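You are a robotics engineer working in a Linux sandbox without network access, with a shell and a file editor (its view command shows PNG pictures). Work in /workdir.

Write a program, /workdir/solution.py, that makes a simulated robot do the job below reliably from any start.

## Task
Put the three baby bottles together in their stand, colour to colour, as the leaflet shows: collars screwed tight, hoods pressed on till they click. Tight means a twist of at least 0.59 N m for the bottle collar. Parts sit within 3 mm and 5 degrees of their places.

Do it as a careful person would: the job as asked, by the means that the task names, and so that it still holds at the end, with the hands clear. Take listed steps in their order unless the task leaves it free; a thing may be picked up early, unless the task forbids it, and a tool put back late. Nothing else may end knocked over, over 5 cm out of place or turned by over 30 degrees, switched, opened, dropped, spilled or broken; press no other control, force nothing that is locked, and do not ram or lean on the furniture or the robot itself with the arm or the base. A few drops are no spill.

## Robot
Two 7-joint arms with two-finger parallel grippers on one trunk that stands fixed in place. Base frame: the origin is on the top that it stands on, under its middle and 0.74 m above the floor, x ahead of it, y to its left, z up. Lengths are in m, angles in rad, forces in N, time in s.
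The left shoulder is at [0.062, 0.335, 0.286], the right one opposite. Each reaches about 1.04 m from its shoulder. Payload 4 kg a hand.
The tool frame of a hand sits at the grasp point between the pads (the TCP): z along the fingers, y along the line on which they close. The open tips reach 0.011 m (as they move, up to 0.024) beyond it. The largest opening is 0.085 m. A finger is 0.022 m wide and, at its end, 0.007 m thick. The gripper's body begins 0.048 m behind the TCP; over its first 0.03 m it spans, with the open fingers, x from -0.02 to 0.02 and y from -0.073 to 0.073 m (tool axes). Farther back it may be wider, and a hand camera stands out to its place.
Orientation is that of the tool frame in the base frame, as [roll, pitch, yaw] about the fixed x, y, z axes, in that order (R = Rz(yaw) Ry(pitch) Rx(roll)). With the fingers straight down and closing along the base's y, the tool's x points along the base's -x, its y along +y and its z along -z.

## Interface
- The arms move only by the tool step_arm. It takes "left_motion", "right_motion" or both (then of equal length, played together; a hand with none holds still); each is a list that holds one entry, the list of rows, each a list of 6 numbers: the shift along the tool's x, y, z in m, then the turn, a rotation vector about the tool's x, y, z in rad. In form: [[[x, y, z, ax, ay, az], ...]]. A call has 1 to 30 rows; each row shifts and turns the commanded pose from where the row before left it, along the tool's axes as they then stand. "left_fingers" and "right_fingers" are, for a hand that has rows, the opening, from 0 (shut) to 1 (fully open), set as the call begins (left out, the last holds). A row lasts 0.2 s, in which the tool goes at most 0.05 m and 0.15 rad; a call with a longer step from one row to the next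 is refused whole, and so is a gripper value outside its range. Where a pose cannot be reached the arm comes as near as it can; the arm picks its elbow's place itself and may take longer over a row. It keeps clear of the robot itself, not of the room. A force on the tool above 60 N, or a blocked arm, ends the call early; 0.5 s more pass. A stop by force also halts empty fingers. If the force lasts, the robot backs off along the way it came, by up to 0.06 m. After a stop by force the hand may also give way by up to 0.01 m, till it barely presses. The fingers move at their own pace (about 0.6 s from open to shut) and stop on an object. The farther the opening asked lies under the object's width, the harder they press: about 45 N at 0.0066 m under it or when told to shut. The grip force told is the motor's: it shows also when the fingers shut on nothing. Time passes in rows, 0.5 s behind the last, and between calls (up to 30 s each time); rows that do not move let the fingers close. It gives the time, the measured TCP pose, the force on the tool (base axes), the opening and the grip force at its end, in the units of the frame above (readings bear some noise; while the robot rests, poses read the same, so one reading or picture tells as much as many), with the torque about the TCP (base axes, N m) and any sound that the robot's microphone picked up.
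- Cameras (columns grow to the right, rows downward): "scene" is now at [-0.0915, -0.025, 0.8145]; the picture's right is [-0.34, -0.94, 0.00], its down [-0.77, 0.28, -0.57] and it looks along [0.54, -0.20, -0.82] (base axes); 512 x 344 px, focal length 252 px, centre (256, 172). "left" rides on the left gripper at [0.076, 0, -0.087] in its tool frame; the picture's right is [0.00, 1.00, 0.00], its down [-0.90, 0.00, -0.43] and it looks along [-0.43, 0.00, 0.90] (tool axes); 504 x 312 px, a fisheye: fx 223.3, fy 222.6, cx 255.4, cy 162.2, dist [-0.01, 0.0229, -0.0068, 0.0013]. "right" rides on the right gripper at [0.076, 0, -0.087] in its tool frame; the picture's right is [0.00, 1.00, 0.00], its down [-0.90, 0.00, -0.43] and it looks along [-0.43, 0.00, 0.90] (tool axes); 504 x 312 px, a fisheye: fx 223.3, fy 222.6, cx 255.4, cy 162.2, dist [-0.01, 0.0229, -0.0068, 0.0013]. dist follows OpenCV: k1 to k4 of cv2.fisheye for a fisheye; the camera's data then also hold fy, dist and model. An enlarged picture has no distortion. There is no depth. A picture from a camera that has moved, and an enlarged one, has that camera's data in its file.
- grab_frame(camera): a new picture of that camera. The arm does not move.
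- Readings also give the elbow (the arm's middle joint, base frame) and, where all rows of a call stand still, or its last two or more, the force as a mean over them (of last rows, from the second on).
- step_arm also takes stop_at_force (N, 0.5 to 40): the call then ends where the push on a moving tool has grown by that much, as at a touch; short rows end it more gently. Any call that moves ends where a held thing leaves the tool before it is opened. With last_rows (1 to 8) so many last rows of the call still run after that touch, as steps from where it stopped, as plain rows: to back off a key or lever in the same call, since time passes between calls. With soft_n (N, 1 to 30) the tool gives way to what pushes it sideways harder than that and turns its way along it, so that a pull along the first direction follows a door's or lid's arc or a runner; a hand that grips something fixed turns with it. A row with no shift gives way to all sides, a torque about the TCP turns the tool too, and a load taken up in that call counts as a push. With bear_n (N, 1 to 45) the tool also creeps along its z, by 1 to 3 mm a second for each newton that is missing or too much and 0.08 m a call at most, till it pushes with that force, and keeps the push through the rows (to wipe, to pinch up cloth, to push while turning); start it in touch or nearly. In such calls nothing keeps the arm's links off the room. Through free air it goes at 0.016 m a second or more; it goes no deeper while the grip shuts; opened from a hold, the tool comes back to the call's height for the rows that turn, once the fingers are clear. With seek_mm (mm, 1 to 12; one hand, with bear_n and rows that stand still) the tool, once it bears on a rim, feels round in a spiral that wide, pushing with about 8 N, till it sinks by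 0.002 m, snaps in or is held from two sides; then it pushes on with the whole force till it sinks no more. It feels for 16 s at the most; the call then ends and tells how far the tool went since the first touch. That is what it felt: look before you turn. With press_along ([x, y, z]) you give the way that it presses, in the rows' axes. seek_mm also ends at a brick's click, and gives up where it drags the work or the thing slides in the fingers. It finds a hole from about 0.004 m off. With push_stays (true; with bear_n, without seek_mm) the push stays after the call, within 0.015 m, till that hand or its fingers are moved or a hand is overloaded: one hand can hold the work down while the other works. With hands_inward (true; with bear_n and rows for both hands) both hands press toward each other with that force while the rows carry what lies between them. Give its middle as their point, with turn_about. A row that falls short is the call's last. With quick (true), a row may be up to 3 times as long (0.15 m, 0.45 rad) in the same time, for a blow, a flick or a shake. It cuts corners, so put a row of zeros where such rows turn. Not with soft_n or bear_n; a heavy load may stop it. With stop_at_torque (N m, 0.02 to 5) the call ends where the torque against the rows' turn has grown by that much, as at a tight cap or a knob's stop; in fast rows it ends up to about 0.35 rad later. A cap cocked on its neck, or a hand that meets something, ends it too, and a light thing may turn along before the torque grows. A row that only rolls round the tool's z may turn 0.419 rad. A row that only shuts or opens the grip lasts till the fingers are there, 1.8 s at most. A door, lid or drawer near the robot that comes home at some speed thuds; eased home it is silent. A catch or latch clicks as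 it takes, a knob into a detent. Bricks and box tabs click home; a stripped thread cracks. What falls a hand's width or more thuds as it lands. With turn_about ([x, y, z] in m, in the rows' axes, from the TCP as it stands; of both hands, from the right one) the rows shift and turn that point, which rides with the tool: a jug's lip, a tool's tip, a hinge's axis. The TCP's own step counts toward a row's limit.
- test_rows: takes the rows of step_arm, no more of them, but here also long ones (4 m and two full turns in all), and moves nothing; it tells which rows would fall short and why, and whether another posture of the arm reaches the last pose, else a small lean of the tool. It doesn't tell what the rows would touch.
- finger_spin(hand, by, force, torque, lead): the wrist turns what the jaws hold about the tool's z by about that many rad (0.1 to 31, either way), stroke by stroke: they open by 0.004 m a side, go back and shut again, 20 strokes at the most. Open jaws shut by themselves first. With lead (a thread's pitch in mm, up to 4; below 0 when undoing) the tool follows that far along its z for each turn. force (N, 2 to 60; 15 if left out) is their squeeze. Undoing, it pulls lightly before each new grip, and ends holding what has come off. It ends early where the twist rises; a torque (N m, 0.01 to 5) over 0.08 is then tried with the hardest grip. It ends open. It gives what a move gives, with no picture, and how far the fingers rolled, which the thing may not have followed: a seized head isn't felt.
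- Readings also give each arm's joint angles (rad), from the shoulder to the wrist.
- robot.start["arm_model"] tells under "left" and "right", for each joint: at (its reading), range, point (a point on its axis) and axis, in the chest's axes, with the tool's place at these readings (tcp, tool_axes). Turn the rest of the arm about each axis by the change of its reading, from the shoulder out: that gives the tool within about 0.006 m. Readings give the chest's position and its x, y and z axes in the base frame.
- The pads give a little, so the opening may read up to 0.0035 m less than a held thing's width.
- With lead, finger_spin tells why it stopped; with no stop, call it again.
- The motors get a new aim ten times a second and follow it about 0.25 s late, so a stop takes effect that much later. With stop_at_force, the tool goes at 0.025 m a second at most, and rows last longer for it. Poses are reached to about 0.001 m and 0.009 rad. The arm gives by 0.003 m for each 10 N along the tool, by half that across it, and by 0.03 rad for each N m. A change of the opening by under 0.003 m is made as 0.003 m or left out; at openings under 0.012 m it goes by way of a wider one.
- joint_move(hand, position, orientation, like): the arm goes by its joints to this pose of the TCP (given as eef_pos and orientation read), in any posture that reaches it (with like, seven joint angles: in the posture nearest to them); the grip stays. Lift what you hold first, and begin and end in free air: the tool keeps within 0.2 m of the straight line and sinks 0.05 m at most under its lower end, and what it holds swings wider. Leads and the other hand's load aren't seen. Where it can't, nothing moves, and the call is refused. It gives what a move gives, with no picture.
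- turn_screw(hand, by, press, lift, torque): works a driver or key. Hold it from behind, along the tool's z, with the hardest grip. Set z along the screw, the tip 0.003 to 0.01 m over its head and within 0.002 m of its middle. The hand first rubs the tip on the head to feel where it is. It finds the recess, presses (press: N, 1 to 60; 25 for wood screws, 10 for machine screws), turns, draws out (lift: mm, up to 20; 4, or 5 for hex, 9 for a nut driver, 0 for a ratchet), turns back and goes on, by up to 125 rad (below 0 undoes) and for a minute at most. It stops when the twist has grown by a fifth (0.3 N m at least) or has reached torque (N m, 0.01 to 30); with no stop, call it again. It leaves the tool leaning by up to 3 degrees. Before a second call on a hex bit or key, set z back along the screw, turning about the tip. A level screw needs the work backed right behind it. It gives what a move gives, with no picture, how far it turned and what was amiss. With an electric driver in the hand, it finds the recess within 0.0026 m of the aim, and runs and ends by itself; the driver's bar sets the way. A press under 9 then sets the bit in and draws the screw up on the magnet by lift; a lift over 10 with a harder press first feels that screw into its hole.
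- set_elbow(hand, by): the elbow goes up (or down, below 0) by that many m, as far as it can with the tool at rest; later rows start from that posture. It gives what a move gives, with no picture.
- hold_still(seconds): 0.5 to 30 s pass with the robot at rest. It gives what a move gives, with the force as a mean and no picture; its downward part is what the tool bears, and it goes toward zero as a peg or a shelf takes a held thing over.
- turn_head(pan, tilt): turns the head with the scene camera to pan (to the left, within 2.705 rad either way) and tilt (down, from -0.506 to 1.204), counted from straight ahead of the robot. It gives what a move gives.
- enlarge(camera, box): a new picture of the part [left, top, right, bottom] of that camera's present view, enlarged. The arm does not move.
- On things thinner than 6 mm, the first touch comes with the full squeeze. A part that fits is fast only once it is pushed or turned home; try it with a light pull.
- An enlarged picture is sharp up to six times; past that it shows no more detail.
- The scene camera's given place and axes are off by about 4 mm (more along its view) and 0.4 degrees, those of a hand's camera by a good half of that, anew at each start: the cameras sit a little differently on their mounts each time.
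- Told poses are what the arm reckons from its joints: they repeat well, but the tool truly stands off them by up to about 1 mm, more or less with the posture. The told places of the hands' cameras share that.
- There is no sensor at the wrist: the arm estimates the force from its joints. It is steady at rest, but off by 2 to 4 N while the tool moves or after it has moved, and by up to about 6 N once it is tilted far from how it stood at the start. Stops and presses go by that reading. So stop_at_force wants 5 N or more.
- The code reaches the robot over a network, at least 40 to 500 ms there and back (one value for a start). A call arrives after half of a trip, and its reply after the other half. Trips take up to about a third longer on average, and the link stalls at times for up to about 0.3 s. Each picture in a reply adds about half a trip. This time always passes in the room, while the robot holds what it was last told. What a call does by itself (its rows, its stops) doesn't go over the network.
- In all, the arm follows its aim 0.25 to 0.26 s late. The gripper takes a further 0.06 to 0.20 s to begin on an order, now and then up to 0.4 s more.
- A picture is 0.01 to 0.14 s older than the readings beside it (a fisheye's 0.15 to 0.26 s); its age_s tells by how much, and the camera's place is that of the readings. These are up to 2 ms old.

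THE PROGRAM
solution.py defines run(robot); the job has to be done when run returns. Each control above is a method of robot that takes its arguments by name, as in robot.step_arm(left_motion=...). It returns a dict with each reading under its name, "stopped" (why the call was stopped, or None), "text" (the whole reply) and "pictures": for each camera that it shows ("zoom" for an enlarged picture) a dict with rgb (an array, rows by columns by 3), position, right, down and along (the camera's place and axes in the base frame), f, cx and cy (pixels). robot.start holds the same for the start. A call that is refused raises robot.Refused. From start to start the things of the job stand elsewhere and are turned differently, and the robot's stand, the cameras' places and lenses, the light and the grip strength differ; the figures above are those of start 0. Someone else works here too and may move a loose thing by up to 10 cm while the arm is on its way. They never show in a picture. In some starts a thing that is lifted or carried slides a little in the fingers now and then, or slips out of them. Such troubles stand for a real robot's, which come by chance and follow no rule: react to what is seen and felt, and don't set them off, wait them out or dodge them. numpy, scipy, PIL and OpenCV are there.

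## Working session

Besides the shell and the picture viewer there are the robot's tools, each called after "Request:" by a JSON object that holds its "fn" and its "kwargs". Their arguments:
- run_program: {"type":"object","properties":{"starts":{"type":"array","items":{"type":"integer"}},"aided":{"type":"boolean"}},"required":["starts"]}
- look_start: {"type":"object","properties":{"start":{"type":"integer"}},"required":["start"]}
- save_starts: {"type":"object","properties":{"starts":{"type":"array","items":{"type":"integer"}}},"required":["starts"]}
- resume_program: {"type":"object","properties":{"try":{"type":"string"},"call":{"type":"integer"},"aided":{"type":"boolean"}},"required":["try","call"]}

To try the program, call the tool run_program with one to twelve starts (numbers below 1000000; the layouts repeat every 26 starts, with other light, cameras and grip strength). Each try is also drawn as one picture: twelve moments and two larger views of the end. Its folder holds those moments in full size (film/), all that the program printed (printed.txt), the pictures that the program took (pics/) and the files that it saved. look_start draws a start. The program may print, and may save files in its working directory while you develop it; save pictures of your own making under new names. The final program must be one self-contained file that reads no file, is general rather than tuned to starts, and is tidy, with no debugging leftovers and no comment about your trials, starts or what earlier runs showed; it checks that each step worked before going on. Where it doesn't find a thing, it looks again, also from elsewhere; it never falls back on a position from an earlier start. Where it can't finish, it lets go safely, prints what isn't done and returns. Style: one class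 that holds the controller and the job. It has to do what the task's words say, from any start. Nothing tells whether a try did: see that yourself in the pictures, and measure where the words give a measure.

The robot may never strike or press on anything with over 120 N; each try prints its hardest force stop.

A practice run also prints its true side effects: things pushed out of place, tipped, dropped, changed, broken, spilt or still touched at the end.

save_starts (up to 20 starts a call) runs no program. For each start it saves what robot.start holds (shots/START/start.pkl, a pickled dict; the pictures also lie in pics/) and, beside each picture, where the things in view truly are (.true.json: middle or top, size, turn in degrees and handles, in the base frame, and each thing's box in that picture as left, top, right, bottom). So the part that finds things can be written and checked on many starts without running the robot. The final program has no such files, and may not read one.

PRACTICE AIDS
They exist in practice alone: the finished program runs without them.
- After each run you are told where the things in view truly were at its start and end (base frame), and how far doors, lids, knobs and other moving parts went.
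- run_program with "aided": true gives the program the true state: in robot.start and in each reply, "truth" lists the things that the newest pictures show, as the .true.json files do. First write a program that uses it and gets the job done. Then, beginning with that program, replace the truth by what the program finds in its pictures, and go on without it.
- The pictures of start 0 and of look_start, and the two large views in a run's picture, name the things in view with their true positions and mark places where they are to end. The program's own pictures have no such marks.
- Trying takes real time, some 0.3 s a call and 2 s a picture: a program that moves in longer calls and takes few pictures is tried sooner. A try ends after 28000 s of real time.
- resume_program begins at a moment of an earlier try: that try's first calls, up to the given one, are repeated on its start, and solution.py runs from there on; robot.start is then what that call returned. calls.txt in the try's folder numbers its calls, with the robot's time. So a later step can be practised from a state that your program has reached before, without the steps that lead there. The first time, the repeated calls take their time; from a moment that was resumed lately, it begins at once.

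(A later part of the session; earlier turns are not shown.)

```bash
cd /workdir; sed -n 420,780p job.py
```

```text
    poses = grid(np.arange(-.66, .67, .03), np.arange(-.66, .67, .03), np.arange(-np.pi, np.pi, .15))
    poses = poses[poses[:, 1] * np.cos(poses[:, 2]) > poses[:, 0] * np.sin(poses[:, 2])] + [*near[:2], 0]
    for gap, keep, step in ((.02, 30, .012), (.012, 8, .005), (.006, 3, .002)):
        poses = poses[np.argsort(-score(poses, gap))[:keep]]
        poses = (poses[:, None] + grid(*[np.arange(-2, 3)] * 3) * [step, step, 4 * step]).reshape(-1, 3)
    scores = score(poses, .005)
    return poses[scores.argmax()], scores.max()


# ---------------------------------------------------------------- the robot at work

class BottleAssembler:
    def __init__(self, robot):
        self.robot = robot
        self.now = dict(robot.start)
        self.chest = np.array(self.now['chest position'])
        self.models = self.now['arm_model']
        self.shoulders = {h: self.chest + self.models[h]['point'][1] for h in HANDS}
        self.homes = {h: self.bearing(h, self.pose(h)[0]) for h in HANDS}
        self.lenses = {h: self.mounted(h, self.now['pictures'][h]) for h in HANDS}
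        self.first_pan = self.now['head pan, tilt'][0]
        self.mount_errors = {}
        self.hand = None          # the arm that is out; the other is parked
        self.held = None          # the part in that hand, in the tool frame
        self.unparked = list(HANDS)
        self.seen = []            # sightings of loose parts and rings
        self.phantoms = []        # sightings that a close look did not bear out
        self.fallen = set()       # (kind, colour) of the parts that may not stand upright
        self.places = []          # spots on the table where parts have stood
        self.holes = {}           # colour: the middle of its ring
        self.centres = {}         # colour: the foot of the topmost thing at its hole, as last seen
        self.fitted = {c: [] for c in COLOURS}
        self.unsure = set()       # the colours whose topmost part is still to be checked
        self.turned = dict.fromkeys(COLOURS, 0.)  # how far each collar has been screwed
        self.fast = set()         # (kind, colour) of the collars that are tight and the hoods that have clicked
        self.setbacks = 0         # since the last step that worked
        self.dice = np.random.default_rng(0)
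        self.sounds = ''
        self.leaflet = None
        self.open_air = [self.pose(h)[0][:2] + .1 * CIRCLE for h in HANDS]
        self.open_air += [self.shoulders[h][:2] + .1 * CIRCLE for h in HANDS]

    # ------------------------------------------------------------ readings

    def call(self, name, **arguments):
        reply = getattr(self.robot, name)(**arguments)
        self.now.update(reply)
        self.sounds += str(reply.get('heard') or '')
        return reply

    def pose(self, hand=None):
        hand = hand or self.hand
        return np.array(self.now[hand + '_eef_pos']), Rotation.from_euler('xyz', self.now[hand + '_orientation']).as_matrix()

    def stance(self):
        """The working hand's TCP, yaw and tilt."""
        point, axes = self.pose()
        return point, np.arctan2(axes[0, 1], -axes[1, 1]), np.arctan2(axes[2, 0], -axes[2, 2])

    def opening(self):
        return self.now[self.hand + '_gripper_width']

    def gripping(self):
        return self.now[self.hand + '_finger_force'] > 4 and self.opening() > .005

    def force(self):
        return np.array(self.now[self.hand + '_wrist_force'])

    def bearing(self, hand, point):
        offset = point - self.shoulders[hand]
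        return np.arctan2(offset[..., 1], offset[..., 0])

    def mounted(self, hand, view):
        """A hand camera's data in the tool frame."""
        point, axes = self.pose(hand)
        return {**view, 'position': (view['position'] - point) @ axes,
                **{k: view[k] @ axes for k in ('right', 'down', 'along')}}

    # ------------------------------------------------------------ what stands where

    def stack(self, colour):
        """The parts fitted in one hole, from the bottom up."""
        feet = {**RESTS, 'collar': max(RESTS['collar'] - THREAD * self.turned[colour], SEATS['collar'])}
        return [solid(kind, colour, [*self.holes[colour][:2], (SEATS if (kind, colour) in self.fast else feet)[kind]])
                for kind in self.fitted[colour]]

    def pile(self, colour):
        """What can be seen at a hole, the topmost thing last."""
        things = [solid('ring', colour, self.holes[colour])] + self.stack(colour)
        if things[-1].kind == 'collar':
            things[-2] = solid('dome', colour, things[-2].foot)
        return things

    def seat(self, kind, colour):
        return solid(kind, colour, [*self.holes[colour][:2], SEATS[kind]])

    def stand(self):
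        """The stand's middle and its long axis."""
        rings = np.array(list(self.holes.values()))
        return rings.mean(0), unit(rings[-1] - rings[0])

    def from_stand(self, points):
        middle, line = self.stand()
        return outside(abs((points - middle) @ line) - STAND[0] / 2, abs((points - middle) @ np.cross(line, UP)) - STAND[1] / 2,
                       points[..., 2] - STAND[2])

    def wanted(self):
        """(kind, colour) of each part that is neither fitted nor held."""
        wanted = [(kind, 'amber' if kind == 'teat' else c) for c in COLOURS for kind in KINDS if kind not in self.fitted[c]]
        if self.held:
            wanted.remove((self.held.kind, self.held.colour))
        return wanted

    def loose(self):
        """The best sighting of each wanted part."""
        middle = self.stand()[0] if self.holes else None

        def trust(thing):
            remote = 0 if middle is None else max(0, np.linalg.norm(thing.foot - middle) - .65)
            return thing.score - remote - .15 * sum(apart(thing, t) < .025 and thing.kind == t.kind for t in self.phantoms)

        wanted, parts = self.wanted(), []
        for thing in sorted((t for t in self.seen if (t.kind, t.colour) in wanted), key=trust, reverse=True):
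            if (thing.kind, thing.colour) in wanted and trust(thing) > .48 and all(apart(thing, p) > .03 for p in parts):
                wanted.remove((thing.kind, thing.colour))
                parts.append(thing)
        return parts

    def all_found(self):
        return bool(self.holes) and len(self.loose()) == len(self.wanted())

    def forget(self, part):
        self.seen = [t for t in self.seen if apart(t, part) > .03]

    def remember(self, part):
        self.forget(part)
        part.score = 2.
        self.seen.append(part)

    def find_stand(self):
        """Sets the holes from the best three rings that lie in a row."""
        best = 0
        for rings in product(*([t for t in self.seen if t.kind == 'ring' and t.colour == c] for c in COLOURS)):
            feet = np.array([t.foot for t in rings])
            feet -= feet.mean(0)
            line = np.linalg.svd(feet)[2][0]
            places = np.argsort(np.argsort(feet @ line)) - 1
            score = sum(t.score for t in rings)
            if abs(feet - PITCH * places[:, None] * line).max() < .008 and score > best:
                best = score
                self.holes = {rings[i].colour: rings[i].foot for i in np.argsort(places)}

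    def follow_stand(self, view):
        """Moves the holes if a picture shows their colours clearly better somewhere near than where they were."""
        marks = {'ring': (.0305, 0), 'bottle': (.015, .055), 'collar': (.018, .011), 'hood': (.012, .022)}
        middle, line = self.stand()
        moves = grid(np.arange(-.12, .121, .006), np.arange(-.12, .121, .006), np.arange(-.6, .61, .06))
        lines, scores, holes = level(np.arctan2(line[1], line[0]) + moves[:, 2]), 0, {}
        for colour, hole in self.holes.items():
            holes[colour] = middle + moves * [1, 1, 0] + lines * ((hole - middle) @ line)
            points = [circles([marks[t.kind]], t.foot - hole, UP)[0, ::4] for t in self.pile(colour) if t.colour == colour]
            scores += sample(view, tint(view, colour), holes[colour][:, None] + np.concatenate(points))[0].mean(1)
        if scores.max() > 1.3 * scores[(abs(moves) < [.013, .013, .07]).all(1)].max() + .1:
            self.holes, self.centres = {c: holes[c][scores.argmax()] for c in holes}, {}

    def free_spots(self, part):
        """Spots on the table that have room for a part and the hand."""
        spots = np.array([(a + b) / 2 for a, b in combinations_with_replacement(self.places, 2)])
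        room = np.min([self.distance(hand, spots + .01 * UP, part if part.foot[2] < .06 else None) for hand in HANDS], axis=0)
        chosen = []
        for i in np.argsort(.1 * np.linalg.norm(spots - self.stand()[0], axis=1) - np.minimum(room, .11)):
            if room[i] > .04 and all(np.linalg.norm(spots[i] - spot) > .06 for spot in chosen):
                chosen.append(spots[i])
        return chosen[:10]

    # ------------------------------------------------------------ reach and clearance

    def leeway(self, hand, point, yaw, tilt, opening, skip=None, carrying=False):
        """For tool poses: how far they lie within the arm's reach, and how far hand and arm keep from all else."""
        axes, shoulder = frames(yaw, tilt), self.shoulders[hand]
        wrist = point - HAND * axes[..., 2]
        span = np.linalg.norm(wrist - shoulder, axis=-1)
        line = unit(wrist - shoulder)
        foot = np.clip((UPPER_ARM ** 2 - FOREARM ** 2 + span ** 2) / (2 * span), 0, UPPER_ARM)[..., None]
        elbow = shoulder + foot * line + np.sqrt(UPPER_ARM ** 2 - foot ** 2) * unit(UP - line * line[..., 2:])
        forearm = unit(wrist - elbow)
        outward = level(self.bearing(hand, wrist))
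        straight = (forearm * axes[..., 2]).sum(-1)
        side = forearm - straight[..., None] * axes[..., 2]
        roll = wrap(yaw - self.bearing(hand, point))
        last = roll + wrap(np.arctan2(*[((side + .25 * outward) * axes[..., i]).sum(-1) for i in (1, 0)]) - roll)
        reach = np.min([UPPER_ARM + FOREARM - .008 - span, span - .255, .2 * (1.98 - np.arccos(np.clip(straight, -1, 1))),
                        .2 * (2.85 - abs(last)), .2 * ((side * outward).sum(-1) + .05),
                        np.linalg.norm((wrist - shoulder)[..., :2], axis=-1) - .12,
                        .2 * (2.7 - abs(self.bearing(hand, point)))], axis=0)

        balls = hand_balls(opening)
        if carrying and self.held:
            radius = COLUMNS[self.held.kind][0][0]
            heights = (.6 * radius, max(height(self.held.kind) - radius, .6 * radius))
            balls = np.vstack([[(*(self.held.foot + z * self.held.axis), radius) for z in heights], balls])
        centres = point[..., None, :] + balls[:, :3] @ np.swapaxes(axes, -1, -2)
        own = np.minimum(to_segment(centres, shoulder * [1, 1, 0], shoulder) - .062,
                         to_segment(centres, shoulder, elbow[..., None, :]) - .058) - balls[:, 3]
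        links = [wrist + (elbow - wrist) * s for s in (.25, .5, .75, 1)] + [elbow + (shoulder - elbow) * s for s in (.25, .5)]
        centres = np.concatenate([centres, np.stack(links, -2)], -2)
        radii = np.r_[balls[:, 3], [.052] * len(links)]
        gaps = self.distance(hand, centres, skip) - radii
        above = centres[..., 2] - radii + np.where(radii < .015, .05, -.004)
        return reach, np.minimum(np.minimum(gaps, above).min(-1), own.min(-1))

    def distance(self, hand, points, skip=None):
        """The distance from points to the nearest thing, less a margin for how well its place is known."""
        other = self.shoulders[HANDS[hand == 'left']]
        gaps = [to_segment(points, a, b) - r for a, b, r in (
            (other * [1, 1, 0], other + .75 * UP, .07),
            (np.array([.01, 0, .02]), np.array([-.07, 0, .06]), .055),
            (np.array([0, 0, .08]), np.array([-.16, 0, .85]), .038))]
        things = self.loose() + [t for c in self.holes for t in self.stack(c)]
        covers = [column for t in things if skip is None or apart(t, skip) > .025 for column in columns(t)]
        if covers:
            x, y, r, top = np.array(covers).T
            gaps.append(outside(np.hypot(points[..., :1] - x, points[..., 1:2] - y) - r, points[..., 2:] - top).min(-1) - .002)
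        if self.holes:
            gaps.append(self.from_stand(points) - .003)
        air = self.open_air + [spot[:2] + .13 * CIRCLE for spot in self.places + [t.foot for t in things]]
        air += [hole[:2] + .15 * CIRCLE for hole in self.holes.values()]
        if self.leaflet is not None:
            x, y, yaw = self.leaflet
            u, v, z = (points - [x, y, 0]) @ level(yaw), (points - [x, y, 0]) @ level(yaw + np.pi / 2), points[..., 2]
            face = (z * SHEET[1] - v * SHEET[2]) / np.hypot(*SHEET[1:])
            gaps.append(outside(abs(u) - SHEET[0] / 2, np.max([face, v - .195, z - SHEET[2]], axis=0)) - .015)
            air.append(sheet_points(self.leaflet, np.array([0, 1.]), np.array([1.4, 1.4]))[:, :2])
        # Walls can only be outside the hull of places that are known to be free.
        walls = ConvexHull(np.concatenate(air)).equations
        gaps.append(.04 - (points[..., :2] @ walls[:, :2].T + walls[:, 2]).max(-1))
        return np.min(gaps, axis=0)

    def effort(self, hand, part, opening, rise, tilts=TILTS):
        """The yaws that suit a part, and for each tilt and yaw how awkward it is to hold and lift it.

        After setbacks the costs are shuffled a little, so that other ways get tried."""
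        bearing = self.bearing(hand, middle_of(part))
        rolls, skews = ROLLS, 0
        if abs(part.axis[2]) < .9:
            sides, skews = grid([0, np.pi], [0, -.2, .2, -.4, .4]).T
            rolls = wrap(heading_of(part) - bearing + sides + skews)
        tilt, roll = np.meshgrid(tilts, rolls, indexing='ij')
        point = grip_point(part, bearing + roll, tilt)
        reach, gap = np.min([self.leeway(hand, point + z * UP, bearing + roll, tilt, opening, part) for z in (0, rise)], axis=0)
        cost = (3 * abs(tilt) - tilt * (tilt < 0) + .1 * roll ** 2 + 60 * skews ** 2 + 15 * (np.minimum(reach, gap) < 0)
                + 3 * np.maximum(1 - gap / .025, 0) ** 2 + 1.5 * np.maximum(1 - reach / .025, 0) ** 2
                + .5 * np.clip(self.setbacks - 1, 0, 3) * self.dice.random(tilt.shape))
        return bearing + rolls, np.where((reach > -.006) & (gap > -.002), cost, np.inf)

    def switch_cost(self, hand):
        return .6 * (hand != self.hand) + .6 * (hand not in self.mount_errors)

    def plan(self, part, seat):
        """The easiest arm, tilt and yaws that take a part from where it stands to a seat."""
        grip = GRIPS[part.kind]
        plans = []
        for hand in HANDS:
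            takes, take = self.effort(hand, part, grip.around, .13 if part.kind == 'bottle' else .08)
            gives, give = self.effort(hand, seat, grip.width + .012, .13 if part.kind == 'bottle' else .07)
            plans += [Thing(cost=a.min() + b.min() + self.switch_cost(hand), hand=hand, tilt=tilt,
                            take=takes[a.argmin()], give=gives[b.argmin()]) for tilt, a, b in zip(TILTS, take, give)]
        return min(plans, key=lambda p: p.cost)

    def plan_aside(self, part, seat):
        """The easiest way to stand a part on a free spot, or else to lay it there so that a second move can."""
        opening, turns = GRIPS[part.kind].around + .004, WIDE_TILTS - WIDE_TILTS[:, None]

        def turning(lean, goal):
            """For each tilt to take a part with and each to put it down with: the cost of missing the lean aimed at."""
            miss = abs(wrap(np.subtract.outer(turns, lean - goal))) / SETTLING[part.kind][bool(goal)]
            return np.where(miss < 1, 4 * miss, np.inf)

        stood = [resting(part.kind, part.colour, spot) for spot in self.free_spots(part)]
        onward = [self.plan(p, seat).cost for p in stood]
        plans = [Thing(cost=np.inf)]
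        for hand in HANDS:
            takes, take = self.effort(hand, part, opening, .07, WIDE_TILTS)
            leans = np.arctan2(level(takes) @ part.axis, part.axis[2])
            for there, last in zip(stood, onward) if take.min() < np.inf else ():
                gives, give = self.effort(hand, there, opening, .08, WIDE_TILTS)
                for lean in [0] if upright(part) else [0, LYING[part.kind], -LYING[part.kind]]:
                    second = 4 + (give + (turning(lean, 0) + give.min(1)).min(1)[:, None]).min(0) if lean else 0
                    costs = take[:, None] + turning(leans, lean) + (give + second).min(1)[:, None]
                    a, b, yaw = np.unravel_index(costs.argmin(), costs.shape)
                    plans.append(Thing(cost=costs.min() + last + self.switch_cost(hand), hand=hand, take=takes[yaw], tilt=WIDE_TILTS[a],
                                       place=(there.foot, gives[(give + second)[b].argmin()], WIDE_TILTS[b])))
        return min(plans, key=lambda p: p.cost)

    def plan_strokes(self, colour):
        """The easiest arm and tilt to screw a collar with, and the yaws between which it can turn."""
        plans = []
        for hand in HANDS:
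            yaws, efforts = self.effort(hand, self.seat('collar', colour), .058, .05)
            for tilt, costs in zip(TILTS, efforts):
                for low, high in product(range(len(yaws)), repeat=2):
                    if 4 <= high - low <= 28:
                        cost = costs[low:high + 1].max() + 3 / (yaws[high] - yaws[low]) + self.switch_cost(hand)
                        plans.append((cost, hand, tilt, yaws[high], yaws[low]))
        cost, hand, tilt, first, last = min(plans)
        return Thing(cost=cost, hand=hand, tilt=tilt, first=first, last=last)

    # ------------------------------------------------------------ moving

    def play(self, rows, opening=None, **options):
        """Plays rows with the working hand; tells why they ended early, if they did."""
        if opening is not None:
            options[self.hand + '_fingers'] = min(float(opening) / .085, 1.)
        for i in range(0, len(rows), 30):
            reply = self.call('step_arm', **{self.hand + '_motion': [np.array(rows[i:i + 30], float).tolist()]}, **options)
            if reply['stopped']:
                return reply['stopped']
        return None

    def rows_through(self, poses, step=.045):
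        (point, axes), rows = self.pose(), []
        for goal, goal_axes in poses:
            shift, turn = goal - point, Rotation.from_matrix(axes.T @ goal_axes).as_rotvec()
            count = int(max(np.linalg.norm(shift) / step, np.linalg.norm(turn) / .145)) + 1
            for _ in range(count):
                rows.append([*(shift @ axes / count), *(turn / count)])
                axes = axes @ turned(turn / count)
            point = goal
        return rows

    def glide(self, point, axes=None, opening=None, via=(), within=.003, step=.045, **options):
        """Moves through free air, then corrects until the TCP is that near the point."""
        axes = self.pose()[1] if axes is None else axes
        for _ in range(4):
            stopped = self.play(self.rows_through([*via, (point, axes)], step) + [STILL] * 2, opening, **options)
            if stopped:
                raise RuntimeError(f'a move was stopped: {stopped}')
            here, turn = self.pose()
            miss = np.linalg.norm(here - point) + .05 * Rotation.from_matrix(turn.T @ axes).magnitude()
            if miss < within or miss > .04:
                break
            via, opening = (), None
        if miss > max(2 * within, .004):
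            raise RuntimeError(f'the arm fell {miss * 1000:.0f} mm short')

    def route(self, point, yaw, tilt, opening):
        """The poses on the way to a pose, along the shortest of a family of arcs around the shoulder that keeps clear."""
        hand, shoulder = self.hand, self.shoulders[self.hand]
        start, goal = (np.array([np.linalg.norm((p - shoulder)[:2]), self.bearing(hand, p), p[2],
                                 wrap(a - self.bearing(hand, p)), b]) for p, a, b in (self.stance(), (point, yaw, tilt)))
        share = np.linspace(0, 1, 31)
        paths = []
        for lift, swing, rising in product((0, .04, .08, .14, .22), (0, .06, -.06, .14, -.14), (0, .2)):
            across = np.clip((share - rising) / (1 - 2 * rising), 0, 1)
            path = start + (goal - start) * across[:, None]
            path[:, 0] += swing * np.sin(np.pi * across)
            top = max(start[2], goal[2]) + lift
            path[:, 2] = (np.interp(share, [0, rising, 1 - rising, 1], [start[2], top, top, goal[2]]) if rising
                          else path[:, 2] + lift * np.sin(np.pi * share) ** .5)
            paths.append(path)
```

```bash
cd /workdir; sed -n 780,1120p job.py
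```

```text
        def unfold(path):
            r, bearing, z, roll, lean = np.moveaxis(path, -1, 0)
            return shoulder * [1, 1, 0] + level(bearing) * r[..., None] + UP * z[..., None], bearing + roll, lean

        points, yaws, tilts = unfold(np.array(paths))
        reach, gap = self.leeway(hand, points, yaws, tilts, max(opening or 0, self.opening()), carrying=True)
        beats = np.maximum(np.linalg.norm(np.diff(points, axis=1), axis=-1) / .04,
                           np.hypot(np.diff(yaws), np.diff(tilts)) / .13)
        harm = sum(np.maximum(np.minimum(m[:, [0, -1]].min(1) - .002, floor) - m.min(1), 0) for m, floor in ((gap, .008), (reach, 0)))
        cost = beats.sum(1) + 8 * (beats * np.maximum(1 - gap[:, 1:] / .035, 0) ** 2).sum(1) + 1e4 * harm
        best = cost.argmin()
        if harm[best] > .012:
            return None
        clock = np.r_[0, np.cumsum(beats[best] + 1e-6)]
        ticks = np.linspace(0, clock[-1], int(clock[-1]) + 2)[1:-1]
        points, yaws, tilts = unfold(np.stack([np.interp(ticks, clock, column) for column in paths[best].T], -1))
        return list(zip(points, frames(yaws, tilts)))

    def travel(self, point, yaw, tilt, opening=None, within=.004):
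        """Goes to a pose without touching anything, if need be by way of the ready pose."""
        way = self.route(point, yaw, tilt, opening)
        if way is None and self.go_ready():
            way = self.route(point, yaw, tilt, opening)
        if way is None:
            raise RuntimeError('there is no clear way for the arm')
        self.glide(point, frames(yaw, tilt), opening, way, within)

    def go_ready(self):
        point, yaw = self.posture(self.hand, READY)[0], self.homes[self.hand]
        way = self.route(point, yaw, 0., None)
        if way is not None:
            self.glide(point, frames(yaw, 0.), via=way, within=np.inf)
        return way is not None

    def posture(self, hand, angles):
        """The TCP, the tool axes and all joint angles of a posture that faces the way the arm first did."""
        model = self.models[hand]
        angles = [self.homes[hand] * model['axis'][0][2], *angles]
        point, axes = np.array(model['tcp']), np.array(model['tool_axes']).T
        for i in reversed(range(7)):
            turn = turned(unit(np.array(model['axis'][i])) * (angles[i] - model['at'][i]))
            point, axes = model['point'][i] + turn @ (point - model['point'][i]), turn @ axes
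        return point + self.chest, axes, angles

    def fold(self, hand, angles):
        point, axes, angles = self.posture(hand, angles)
        self.call('joint_move', hand=hand, position=point.tolist(), like=[float(a) for a in angles],
                  orientation=Rotation.from_matrix(axes).as_euler('xyz').tolist())

    def park(self):
        if self.hand:
            if not self.go_ready():
                self.rise(max(.38 - self.pose()[0][2], .01))
                self.fold(self.hand, READY)
            self.fold(self.hand, PARKED)
            self.hand = None

    def bring_out(self, hand):
        if hand != self.hand:
            self.park()
            self.fold(hand, READY)
            self.hand = hand

    def rise(self, by):
        self.glide(self.pose()[0] + by * UP, within=np.inf)

    def lower(self, by):
        """Goes straight down until something is touched, by that much at most."""
        point, axes = self.pose()
        return self.play(self.rows_through([(point - by * UP, axes)], .01) + [STILL], stop_at_force=7)

    def bear(self, force, count, shift=0 * UP, turn=0 * UP, about=None, **options):
        """Presses down while that many rows share a shift and a turn about a point, given in base axes."""
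        point, axes = self.pose()
        rows = [[*(shift @ turned(turn * i / count) @ axes / count), *(turn @ axes / count)] for i in range(count)]
        if about is not None:
            options['turn_about'] = ((about - point) @ axes).tolist()
        return self.play(rows, bear_n=force, press_along=(-UP @ axes).tolist(), **options)

    def ease(self):
        self.bear(5, 4)

    # ------------------------------------------------------------ looking

    def camera_at(self, point, axes):
        lens = self.lenses[self.hand]
        return {**lens, 'position': point + axes @ lens['position'], **{k: axes @ lens[k] for k in ('right', 'down', 'along')}}

    def picture(self, box):
        """An enlarged picture of the working hand's camera, with the camera's true place."""
        view = dict(self.call('enlarge', camera=self.hand, box=[int(v) for v in box])['pictures']['zoom'])
        shift, turn = np.split(self.mount_errors.get(self.hand, np.zeros(6)), 2)
        point, axes = self.pose()
        camera = self.camera_at(point, axes)
        view.update({k: turned(axes @ turn) @ camera[k] for k in ('right', 'down', 'along')})
        view['position'] = camera['position'] + axes @ shift
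        return view

    def close_up(self, things, margin):
        camera = self.camera_at(*self.pose())
        pixels = np.concatenate([project(camera, rims(t)).reshape(-1, 2) for t in things])
        margin *= camera['f'] / np.linalg.norm(things[-1].foot - camera['position'])
        limits = np.array(camera['rgb'].shape[1::-1])
        return self.picture([*np.clip(pixels.min(0) - margin, 0, limits - 40), *np.clip(pixels.max(0) + margin, 40, limits)])

    def in_hand(self, point, axes):
        return solid(self.held.kind, self.held.colour, point + axes @ self.held.foot, axes @ self.held.axis)

    def hiding(self, target, point, axes, opening, held=True):
        """Blocks that cover, from a hand pose, whatever may hide the target or be taken for it."""
        blocks = [point + block @ axes.T for block in finger_blocks(opening)]
        eye = self.camera_at(point, axes)['position']
        others = [self.in_hand(point, axes)] if self.held and held else []
        for thing in self.loose() + [t for c in self.holes for t in self.stack(c) + [solid('ring', c, self.holes[c])]]:
            in_front = np.linalg.norm(middle_of(thing) - eye) < np.linalg.norm(target.foot - eye)
            itself = held and apart(thing, target) < .03
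            if not itself and (thing.colour == target.colour or in_front and thing.kind != 'ring'):
                others.append(thing)
        for thing in others:
            outline = [(r + .003, z + .003 * np.sign(z - .005)) for r, z in OUTLINES[thing.kind]]
            blocks.append(circles(outline, thing.foot, thing.axis))
        return blocks

    def viewpoint(self, things, hover, yaw, tilt, opening):
        """The place near the hover point from which the hand's camera sees the topmost of these things best."""
        top, axes = things[-1], frames(yaw, tilt)
        shifts = np.array(list(product((0, .02, -.02, .04, -.04, .065, -.065, .09, -.09, .12, -.12), (0, .06, -.06), (0, .03, .07, .11))))
        points = hover + shifts @ np.array([level(yaw), level(yaw + np.pi / 2), UP])
        reach, gap = self.leeway(self.hand, points, np.full(len(points), yaw), np.full(len(points), tilt), opening, carrying=True)
        costs = 6 * np.linalg.norm(shifts, axis=1) + 100 * np.maximum(.012 - gap, 0) + 300 * np.maximum(.002 - reach, 0)
        best = (np.inf, hover)
        for cost, point in sorted(zip(costs, points), key=lambda pair: pair[0]):
            if cost >= best[0]:
                break
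            camera = self.camera_at(point, axes)
            sight = unit(middle_of(top) - camera['position'])
            drawn = silhouette(np.zeros(camera['rgb'].shape[:2], np.uint8), lambda p: project(camera, p),
                               camera['position'], [top], top.colour)
            free = np.pad(np.ones(np.array(drawn.shape) - 60, np.uint8), 30)
            for block in self.hiding(top, point, axes, opening):
                paint(free, project(camera, block), 0)
            cost += 4 * (1 - (drawn * free).sum() / (drawn.sum() + 1)) + 2 * max(np.arccos(min(sight @ camera['along'], 1)) - .35, 0)
            if top.kind == 'bottle':
                cost += 8 * max(.45 - np.arccos(min(abs(sight @ top.axis), 1)), 0)
                cost += 3 * (1 - sample(camera, free, circles(NECK[:1], top.foot, top.axis))[0].mean())
            if cost < best[0]:
                best = (cost, point)
        return best[1]

    def locate(self, things):
        """Looks closely at a part, or at a ring with what stands in it, and fits where they stand."""
        top = things[-1]
        loose = len(things) == 1 and top.kind != 'ring'
        margin = .05 if loose and (top.kind, top.colour) in self.fallen else .022
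        view = self.close_up([t for t in things if t.colour == top.colour], margin)
        hidden = self.hiding(top, *self.pose(), self.opening())
        with_ring = len(things) > 1 and things[0].colour == top.colour

        def model(x):
            return [solid(t.kind, t.colour, [*(x[2:] if with_ring and t.kind == 'ring' else x[:2]), t.foot[2]], t.axis)
                    for t in things]

        rough = match(view, top.colour, lambda x: model(np.r_[x, x]), top.foot[:2], hidden, 64, (6., 3., 1.2))
        fits = [match(view, top.colour, model, np.tile(rough.x, 1 + with_ring), hidden, blurs=(2.5, 1.2))]
        if with_ring and top.kind == 'bottle':
            fits[0].things[-1].foot[:2] = fits[0].x[2:]
        if loose and (top.kind, top.colour) in self.fallen:
            middle, fits = middle_of(fits[0].things[0]), []
            for z in (0, STAND[2]):
                spot = np.r_[on_level(view, project(view, middle), middle[2] - rims(top)[..., 2].min() + z)[:2], z]
                if z == 0 or self.from_stand(spot) < .01:
                    fits.append(match(view, top.colour, lambda x: [solid(top.kind, top.colour, [*x, z])], spot[:2], hidden))
                    fits += tipped_fits(view, top.kind, top.colour, spot, hidden, 128)
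        for fit in fits:
            fit.eye, fit.sharpness = view['position'], 1.
            if top.kind != 'ring':
                traced, fit.sharpness = trace(view, fit.things[-1], np.eye(3)[:2], hidden)
                if top.kind in CLEAR and upright(traced) and fit.sharpness > CLEAR[top.kind]:
                    fit.things[-1] = traced
            fit.good = fit.score > .5 and fit.score + fit.sharpness / 2 > .85
        return max(fits, key=lambda f: f.score + f.sharpness / 3 + .01 * (f.things[-1].axis @ top.axis > .9))

    def inspect(self, things, hover, yaw, tilt, opening=None):
        """Goes to see these things from near a hover point, and gives their fit."""
        self.travel(self.viewpoint(things, hover, yaw, tilt, opening or self.opening()), yaw, tilt, opening)
        return self.locate(things)

    def calibrate(self):
        """Finds how the hand's camera truly sits, by viewing one thing with the wrist turned several ways."""
        targets = [[p] for p in self.loose() if p.kind != 'bottle' and (p.kind, p.colour) not in self.fallen]
        targets += [self.pile(c) for c in self.holes if self.fitted[c][-1:] != ['bottle'] and c not in self.unsure]
        choices = []
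        for things, tilt in product(targets, (0., .4, -.35)):
            top, poses = things[-1], []
            for (back, rise), roll in product(((-.005, .07), (.06, .09)), np.linspace(-2.2, 2.2, 9)):
                yaw = self.bearing(self.hand, top.foot) + roll
                poses.append((top.foot + UP * (height(top.kind) + rise) - (back + .1 * tilt) * level(yaw), yaw))
            points, yaws = map(np.array, zip(*poses))
            reach, gap = self.leeway(self.hand, points, yaws, np.full(len(yaws), tilt), .085)
            usable = ((reach > .005) & (gap > .015)).reshape(2, -1)
            worth = usable.sum() - 8 * abs(tilt) + 2 * (top.kind in ('ring', 'collar')) + 4 * self.setbacks * self.dice.random()
            if usable.any(1).all():
                rounds = [np.flatnonzero(row) + len(row) * i for i, row in enumerate(usable)]
                picks = {i for r in rounds for i in r[np.round(np.linspace(0, len(r) - 1, 3)).astype(int)]}
                choices.append((worth, things, tilt, [poses[i] for i in sorted(picks, key=lambda i: (i % 9, i))]))
        if not choices:
            raise RuntimeError('there is nothing in reach to check the camera on')
        _, things, tilt, poses = max(choices, key=lambda c: c[0])
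        system, sides = [np.c_[np.diag([.1] * 3 + [.05] * 3), np.zeros((6, 2))]], [np.zeros(6)]
        for point, yaw in poses:
            self.travel(point, yaw, tilt, .085)
            fit = self.locate(things)
            if not fit.good:
                self.lost(things[-1])
            things, axes = fit.things, self.pose()[1]
            if fit.shown > .8:
                sight = middle_of(things[-1]) - fit.eye
                onto_level = np.c_[np.eye(2), -sight[:2] / sight[2]] @ axes
                system.append(np.c_[onto_level, onto_level @ np.cross(np.eye(3), sight @ axes).T, -np.eye(2)])
                sides.append(-things[-1].foot[:2])
        system, sides = np.vstack(system), np.concatenate(sides)
        errors = np.linalg.lstsq(system, sides, rcond=None)[0]
        if len(sides) < 12 or abs(system @ errors - sides)[6:].max() > .001 + .0003 * self.setbacks:
            raise RuntimeError('the views for checking the camera disagree')
        self.mount_errors[self.hand] = errors[:6]

    def gauge(self, lifted):
        """Measures how the held part sits between the pads: across them as it is taken, and later how far it slid."""
        if self.held.kind == 'bottle':
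            return
        point, axes = self.pose()
        was = self.in_hand(point, axes)
        way = was.axis if lifted else np.cross(axes[:, 1], was.axis)
        fit = match(self.close_up([was], .014), was.colour, lambda x: [solid(was.kind, was.colour, was.foot + x * way, was.axis)],
                    [0], self.hiding(was, point, axes, self.opening(), held=False))
        if fit.score > .6:
            self.held.foot = (fit.things[0].foot - point) @ axes

    def survey(self, pan):
        """Looks over the table with the scene camera."""
        self.park()
        self.call('turn_head', pan=float(np.clip(pan, -2.7, 2.7)), tilt=1.05)
        whole = self.call('grab_frame', camera='scene')['pictures']['scene']
        size = np.tile(whole['rgb'].shape[1::-1], 2)
        boxes = [(size * [x, y, x + .4, y + .4]).astype(int).tolist() for x, y in product((0, .3, .6), repeat=2)]
        views = [dict(self.call('enlarge', camera='scene', box=box)['pictures']['zoom']) for box in boxes]
        if self.leaflet is None:
            sure = [t for view in views for t in sightings(view, self.wanted()) if t.kind in ('collar', 'hood', 'ring')]
            spots = self.places or [t.foot for t in sorted(sure, key=lambda t: -t.score)[:12]]
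            if spots:
                pose, score = find_leaflet(whole, np.median(spots, axis=0))
                self.leaflet = pose if score > .7 else None
        if self.holes and self.setbacks:
            self.follow_stand(whole)
        for view in views:
            self.note(view)

    def note(self, view, hidden=()):
        """Keeps what a picture shows of loose parts."""
        hidden = list(hidden) + [rims(t) for c in self.holes for t in self.stack(c)]
        if self.leaflet is not None:
            hidden += [sheet_points(self.leaflet, np.array([a, a + .25] * 2), np.array([0, 0, 1, 1.])) for a in np.arange(4) / 4]
        self.seen += sightings(view, self.wanted(), self.fallen, hidden)
        if not self.holes:
            self.find_stand()

    def look_from(self, hand, bearing, far, tilt):
        """Looks over the table with a hand's camera, if the arm can get there."""
        point = self.shoulders[hand] * [1, 1, 0] + far * level(bearing) + .42 * UP
        reach, gap = self.leeway(hand, point, np.array(bearing), np.array(tilt), .085)
        if reach > 0 and gap > .01:
            self.bring_out(hand)
            way = self.route(point, bearing, tilt, .085)
            if way is not None:
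                self.glide(point, frames(bearing, tilt), .085, way, within=np.inf)
                point, axes = self.pose()
                size = np.tile(self.lenses[hand]['rgb'].shape[1::-1], 2)
                for x, y in product((.1, .45), (0, .33)):
                    view = self.picture(size * [x, y, x + .45, y + .5])
                    self.note(view, [point + block @ axes.T for block in finger_blocks(self.opening())])

    def looks(self):
        """Looks over the table from one place after another."""
        self.survey(self.first_pan)
        for side in (.8, -.8):
            if self.leaflet is None and not self.places:
                self.survey(self.first_pan + side)
        yield
        known = [t.foot for t in self.loose()] + list(self.holes.values())
        middle = np.median(known, axis=0) if known else np.zeros(3)
        for hand in sorted(HANDS, key=lambda h: np.linalg.norm(self.shoulders[h] - middle)):
            for side, (far, tilt) in product((0, .7, -.7), ((.33, .05), (.45, .5))):
                yield self.look_from(hand, self.bearing(hand, middle) + side + .2 * self.setbacks * self.dice.normal(), far, tilt)
        for side in (.8, -.8):
            yield self.survey(self.first_pan + side)

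    def search(self):
        """Finds the stand and the loose parts anew."""
        self.seen = []
        if self.setbacks > 2 and not any(self.fitted.values()):
            self.holes = {}
        for _ in self.looks():
            if self.all_found():
                break
            if self.setbacks:
                found = [(p.kind, p.colour) for p in self.loose()]
                self.fallen |= {key for key in self.wanted() if found.count(key) < self.wanted().count(key)}
        if not self.holes:
            raise RuntimeError('the stand is not to be seen')
        self.places = self.places or [p.foot for p in self.loose() if upright(p)] + [self.stand()[0] * [1, 1, 0]]

    def lost(self, thing):
        self.phantoms.append(thing)
        if self.setbacks:
            self.fallen.add((thing.kind, thing.colour))
        raise RuntimeError(f'the {thing.colour} {thing.kind} is not where it had been seen')

    # ------------------------------------------------------------ handling parts

    def confirm(self, part, yaw, tilt):
        """Looks closely at a loose part, and gives it as it truly stands or lies, if that is about as expected."""
        hover = grip_point(part, yaw, tilt) + UP * (.09 if part.kind == 'bottle' else .07)
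        fit = self.inspect([part], hover, yaw, tilt, GRIPS[part.kind].around)
        found = fit.things[0]
        if not fit.good or fit.shown < .5 or apart(found, part) > .06:
            self.lost(part)
        self.forget(part)
        self.remember(found)
        return found if apart(found, part) < .02 and found.axis @ part.axis > .97 else None

    def grasp(self, part, yaw, tilt, spare=0.):
        """Shuts the fingers on a part, coming from above; spare is how far off its place and width may be."""
        grip, point = GRIPS[part.kind], grip_point(part, yaw, tilt)
        if self.leeway(self.hand, point, np.array(yaw), np.array(tilt), grip.around, part)[1] < -.004:
            self.remember(part)
            raise RuntimeError(f'there is no room for the fingers at the {part.kind}')
        over = rims(part)[..., 2].max() + .012 - (point + frames(yaw, tilt)[:, 2] * tip_reach(grip.width))[2]
        self.travel(point + (over + spare) * UP, yaw, tilt, grip.around + spare, within=.002)
        self.glide(point, frames(yaw, tilt), within=.001, stop_at_force=12)
        self.play([STILL] * 2, grip.shut)
```

```bash
cd /workdir; sed -n 1120,1460p job.py
```

```text
        self.play([STILL] * 2, grip.shut)
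        if not self.gripping() or abs(self.opening() - grip.width) > .005 + spare:
            self.play([STILL], grip.around + spare)
            raise RuntimeError(f'the fingers missed the {part.kind}')
        point, axes = self.pose()
        self.held = solid(part.kind, part.colour, (part.foot - point) @ axes * [1, 0, 1], part.axis @ axes)
        self.held.place = (middle_of(part) * [1, 1, 0], yaw, tilt)
        self.forget(part)

    def held_foot(self):
        if not self.gripping():
            raise RuntimeError(f'the {self.held.kind} has slipped out')
        return self.in_hand(*self.pose()).foot

    def let_go(self):
        self.play([STILL], max(self.opening(), GRIPS[self.held.kind].width) + .012)
        self.held = None

    def set_down(self):
        """Sets the held part down at its place on the table."""
        spot, yaw, tilt = self.held.place
        part = self.in_hand(0 * UP, frames(yaw, tilt))
        self.travel(spot - middle_of(part) * [1, 1, 0] + UP * (.05 - rims(part)[..., 2].min()), yaw, tilt)
        self.lower(.052)
        self.held_foot()
        self.let_go()
        lean = min((0, LYING[part.kind], np.pi), key=lambda lean: abs(np.arccos(np.clip(part.axis[2], -1, 1)) - lean))
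        self.remember(resting(part.kind, part.colour, spot, lean, heading_of(part)))
        self.fallen.add((part.kind, part.colour))
        self.rise(.08)

    def set_aside(self, part, seat):
        """Moves a part that lies, sits askew or is out of one arm's range to where it can be taken the usual way."""
        plan = self.plan_aside(part, seat)
        if plan.cost == np.inf:
            self.phantoms.append(part)
            plan = self.plan(*[solid('crown', None, [*middle_of(part)[:2], .16])] * 2)
            self.work_with(plan)
            if self.confirm(part, plan.take, plan.tilt):
                raise RuntimeError(f'there is no way to take the {part.kind}')
            return
        self.work_with(plan)
        found = self.confirm(part, plan.take, plan.tilt) if part.foot[2] < .06 else part
        if found:
            self.grasp(found, plan.take + np.cross(part.axis, found.axis)[2], plan.tilt, spare=.012)
            self.held.place = plan.place
            self.rise(.06)
            self.set_down()

    def align(self, spot):
        """Brings the held part right above a spot."""
        for _ in range(6):
            miss = (spot - self.held_foot()) * [1, 1, 0]
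            if np.linalg.norm(miss) < .0005:
                break
            self.play([[*(miss @ self.pose()[1]), 0, 0, 0], STILL, STILL])

    def view_hole(self, colour, hover, yaw, tilt, opening=None):
        """Looks at a hole and gives the fit of what should be there; follows the stand if it has shifted."""
        fit = self.inspect(self.pile(colour), hover, yaw, tilt, opening)
        shift = (fit.things[0].foot - self.holes[colour]) * [1, 1, 0]
        if fit.good and (fit.things[-1].kind != 'teat' or colour not in self.unsure):
            for c in self.holes if np.linalg.norm(shift) > .008 else [colour]:
                self.holes[c] = self.holes[c] + shift
        return fit

    def aim_at_hole(self, colour, hover, yaw, tilt, opening=None):
        """Looks at a hole and gives the foot of the topmost thing there."""
        fit = self.view_hole(colour, hover, yaw, tilt, opening)
        if not fit.good:
            self.doubt(colour)
            raise RuntimeError(f'the {colour} place in the stand looks wrong')
        self.centres[colour] = fit.things[-1].foot
        return self.centres[colour].copy()

    def doubt(self, colour):
        self.centres.pop(colour, None)
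        if self.fitted[colour]:
            self.unsure.add(colour)

    def review(self, colour, hover, yaw, tilt):
        """Checks that the topmost part at a hole sits in its place; one that doesn't counts as loose again."""
        fit = self.view_hole(colour, hover, yaw, tilt)
        expected, known = self.stack(colour)[-1], self.centres.get(colour)
        expected.foot[:2] = expected.foot[:2] if known is None else known[:2]
        self.unsure.discard(colour)
        miss = apart(fit.things[-1], expected)
        fixed = (expected.kind, colour) in self.fast or expected.kind == 'collar' and self.turned[colour]
        if fixed or fit.good and miss < (.006 if expected.kind == 'hood' else .004) + .003 * (known is None):
            return
        self.fitted[colour].pop()
        self.fallen.add((expected.kind, expected.colour))
        if fit.score < .58 or miss > .025:
            self.doubt(colour)
            raise RuntimeError(f'the {expected.kind} is not in the {colour} place')
        self.remember(fit.things[-1])

    def put(self, colour, yaw, tilt):
        """Sets the held part in its place at the hole of this colour."""
        kind, axes = self.held.kind, frames(yaw, tilt)
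        top, rim, slack = {'bottle': (.045, .034, .015), 'teat': (.118, .115, .003),
                           'collar': (.15, .118, .004), 'hood': (.15, .122, .004)}[kind]
        for offset in (0, 0, .0012, -.0012):
            hover = np.r_[self.holes[colour][:2], max(top + .03, .135)] - axes @ self.held.foot
            spot = self.aim_at_hole(colour, hover, yaw, tilt) * [1, 1, 0] + offset * level(yaw + self.setbacks * np.pi / 2)
            self.held_foot()
            self.gauge(lifted=True)
            over = spot - axes @ self.held.foot
            self.glide(over + (top + .012) * UP, axes, via=[(np.r_[over[:2], self.pose()[0][2]], axes)], within=.002, step=.02)
            self.glide(over + (rim + .007) * UP, axes, step=.02, stop_at_force=12)
            self.align(spot)
            self.sounds = ''
            self.lower(self.held_foot()[2] - RESTS[kind] + .003)
            if self.held_foot()[2] < RESTS[kind] + slack:
                break
            self.rise(top + .025 - self.held_foot()[2])
        else:
            self.doubt(colour)
            raise RuntimeError(f'the {kind} does not go in')
        if kind == 'hood':
            self.press_home(colour, 26)
        self.let_go()
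        self.fitted[colour].append(kind)
        self.unsure.add(colour)
        self.rise(.075)
        self.review(colour, self.pose()[0], yaw, tilt)

    def press_home(self, colour, force):
        self.bear(force, 10)
        self.ease()
        if 'snap' in self.sounds or 'click' in self.sounds:
            self.fast.add(('hood', colour))

    def snap(self, colour):
        """Presses on the top of a hood with the shut fingers until it clicks."""
        crown = solid('crown', colour, self.stack(colour)[-1].foot + height('hood') * UP)
        plan = self.plan(crown, crown)
        self.work_with(plan)
        self.aim_at_hole(colour, grip_point(crown, plan.take, plan.tilt) + .04 * UP, plan.take, plan.tilt, .06)
        crown.foot[:2] = self.centres[colour][:2]
        point = grip_point(crown, plan.take, plan.tilt)
        self.travel(point + .04 * UP, plan.take, plan.tilt, 0., within=.002)
        self.sounds = ''
        self.lower(.046)
        self.press_home(colour, 45)
        if self.setbacks and -.009 < self.pose()[0][2] - point[2] < -.004:
            self.fast.add(('hood', colour))
        self.rise(.05)
        if ('hood', colour) not in self.fast:
            self.doubt(colour)
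            raise RuntimeError('the hood does not click')

    def regrip(self, foot, yaw, tilt):
        """Turns the open fingers around a collar on its bottle to this yaw, and shuts them."""
        here, bearing = self.stance()[1], self.bearing(self.hand, foot)
        yaws = bearing + np.linspace(wrap(here - bearing), wrap(yaw - bearing), 12)[1:]
        poses = [(screw_point(foot, y, tilt), frames(y, tilt)) for y in yaws]
        self.glide(*poses[-1], via=poses[:-1], within=.0015)
        self.play([STILL] * 2, GRIPS['collar'].shut)
        if abs(self.opening() - GRIPS['collar'].width) > .003:
            raise RuntimeError('the fingers missed the collar')

    def run_down(self, colour, foot, plan, most):
        """Turns a collar by that much at most, pressing on it so that the bottle stays still, until it meets its seat."""
        span, stops = plan.first - plan.last, 0
        while most > 0 and stops < 2:
            self.regrip(foot, plan.first, plan.tilt)
            self.bear(24, 4)
            stopped = self.bear(24, int(span / .14) + 1, turn=-span * UP, about=foot, stop_at_torque=.22)
            if not stopped:
                self.ease()
            self.play([STILL], .058)
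            turn = (plan.first - self.stance()[1] + .1) % (2 * np.pi)
            self.turned[colour] += turn
            foot[2] = self.stack(colour)[-1].foot[2]
            stops = 1 + stops * (turn < .7) if stopped and foot[2] < SEATS['collar'] + .002 else 0
            most -= max(turn, .5)

    def tighten(self, foot, plan, press, torque):
        """Leans the bottle until it wedges in its hole and can't spin, and twists the collar; tells if it bore the torque."""
        middle, line = self.stand()
        way = line if (middle - foot) @ line > 0 else -line
        yaw = min(np.linspace(plan.last + .55, plan.first, 20), key=lambda y: abs(level(y - .2) @ line))
        self.regrip(foot, yaw, plan.tilt)
        collar = (foot - self.pose()[0]) @ self.pose()[1]
        lean, idle, pushed = np.radians(7) * np.cross(UP, way), self.force(), 0.
        self.bear(press, 4)
        self.bear(press, 6, turn=lean, about=np.r_[foot[:2], .02])
        while not pushed or (idle - self.force()) @ way < .42 * press and pushed < .016:
            self.bear(press, 2, shift=.002 * way)
            pushed += .002
        point, axes = self.pose()
        stopped = self.bear(press, 17, shift=.004 * way, turn=-.5 * turned(lean) @ UP, about=point + axes @ collar,
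                            stop_at_torque=torque)
        tight = 'torque' in (stopped or '') and self.pose()[0][2] > point[2] - .003
        if not stopped:
            self.bear(press, 4, shift=-(pushed + .004) * way)
            self.ease()
        self.play([STILL], .056)
        self.glide(screw_point(foot, self.stance()[1], plan.tilt), frames(self.stance()[1], plan.tilt), within=.005)
        return tight

    def screw(self, colour):
        """Screws a collar down until it has borne well over the torque asked for, twice if it can."""
        plan = self.plan_strokes(colour)
        self.work_with(plan)
        hover = screw_point(self.stack(colour)[-1].foot, plan.first, plan.tilt) + .075 * UP
        foot = self.aim_at_hole(colour, hover, plan.first, plan.tilt, .058)
        point = screw_point(foot, plan.first, plan.tilt)
        self.travel(point + .055 * UP, plan.first, plan.tilt)
        self.glide(point, frames(plan.first, plan.tilt), within=.002, stop_at_force=12)
        proofs = 0
        del self.centres[colour]
        for most, press, torque in ((12, 26, .95), (0, 28, .92), (3, 28, .9), (0, 30, .85), (3, 30, .82), (0, 32, .8)):
            self.run_down(colour, foot, plan, 0 if proofs else most)
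            proofs += self.tighten(foot, plan, press, torque)
            if proofs:
                self.fast.add(('collar', colour))
            if proofs == 2:
                break
        self.rise(.075)
        if not proofs:
            raise RuntimeError('the collar did not get tight')

    # ------------------------------------------------------------ the job

    def work_with(self, plan):
        if plan.cost == np.inf:
            raise RuntimeError('no arm can get there')
        self.bring_out(plan.hand)
        if plan.hand not in self.mount_errors:
            self.calibrate()

    def fit_next(self, kind):
        """Fits the part of this kind that is easiest to get at, or makes a difficult one easier."""
        empty = [c for c in COLOURS if kind not in self.fitted[c]]
        choices = [(part, c) for part in self.loose() for c in empty if part.kind == kind and part.colour in (c, 'amber')]
        if not choices:
            # It may have slipped into its place.
            for colour in empty:
                self.fitted[colour].append(kind)
                self.unsure.add(colour)
            return
        awkward = [(part, c) for part, c in choices
                   if not upright(part) or min(apart(part, self.seat(kind, hole)) for hole in COLOURS) < .03]
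        plans = [] if awkward else [(self.plan(part, self.seat(kind, c)), part, c) for part, c in choices]
        plan, part, colour = min(plans or [(Thing(cost=np.inf), *awkward[0])], key=lambda p: p[0].cost)
        if plan.cost == np.inf:
            return self.set_aside(part, self.seat(kind, colour))
        self.work_with(plan)
        part = self.confirm(part, plan.take, plan.tilt)
        if part:
            self.grasp(part, plan.take, plan.tilt)
            self.gauge(lifted=False)
            self.rise(.085 if kind == 'bottle' else .06)
            self.put(colour, plan.give, plan.tilt)

    def advance(self):
        """Does the next step of the leaflet."""
        if self.unsure:
            colour = min(self.unsure)
            top = self.stack(colour)[-1]
            plan = self.plan(top, top)
            self.work_with(plan)
            return self.review(colour, grip_point(top, plan.take, plan.tilt) + .075 * UP, plan.take, plan.tilt)
        for kind in KINDS:
            for colour in COLOURS:
                if kind in ('collar', 'hood') and kind in self.fitted[colour] and (kind, colour) not in self.fast:
                    return self.screw(colour) if kind == 'collar' else self.snap(colour)
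            if any(kind not in parts for parts in self.fitted.values()):
                return self.fit_next(kind)

    def undone(self):
        """What is still to be done, in words."""
        words = []
        for kind, colour in product(KINDS, COLOURS):
            if kind not in self.fitted[colour] or colour in self.unsure and kind == self.fitted[colour][-1]:
                words.append(f'the {colour} bottle is not in the stand' if kind == 'bottle' else
                             f'the {colour} bottle has no {kind}')
            elif kind in ('collar', 'hood') and (kind, colour) not in self.fast:
                words.append(f"the {colour} {kind} is not {'tight' if kind == 'collar' else 'clicked on'}")
        return words

    def clear_away(self):
        """Frees the working hand and parks both arms."""
        if self.held and self.gripping():
            try:
                self.rise(max(.17 - self.held_foot()[2], .01))
                self.set_down()
            except (RuntimeError, self.robot.Refused):
                if self.held and self.gripping():
                    self.lower(self.held_foot()[2])
        if self.held:
            part, self.held = self.in_hand(*self.pose()), None
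            self.fallen.add((part.kind, part.colour))
            for colour, parts in self.fitted.items():
                if part.kind not in parts and part.colour in (colour, 'amber') and apart(part, self.seat(part.kind, colour)) < .035:
                    parts.append(part.kind)
                    self.unsure.add(colour)
        if self.hand:
            self.play([STILL], min(self.opening() + .012, .085))
            self.rise(max(.23 - self.pose()[0][2], .01))
            self.park()
        for hand in self.unparked:
            self.hand = hand
            self.rise(max(.36 - self.pose()[0][2], .01))
        self.hand = None
        while self.unparked:
            self.fold(self.unparked[0], READY)
            self.fold(self.unparked[0], PARKED)
            self.unparked.pop(0)

    def run(self):
        patience, lookout = 120, True
        while self.undone() and patience > 0 and self.setbacks < 9:
            try:
                if lookout:
                    self.clear_away()
                    self.search()
                    lookout = False
                left = len(self.undone())
                self.advance()
                if len(self.undone()) < left:
                    self.setbacks = 0
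                patience -= 1
            except (RuntimeError, self.robot.Refused) as trouble:
                print(f'Beginning the step anew: {trouble}.')
                self.setbacks, patience, lookout = self.setbacks + 1, patience - 3, True
        try:
            self.clear_away()
        except (RuntimeError, self.robot.Refused) as trouble:
            print(f'The arms could not be parked: {trouble}.')
        print('Not done: ' + '; '.join(self.undone()) + '.' if self.undone() else 'All three bottles are put together.')


def run(robot):
    BottleAssembler(robot).run()
```

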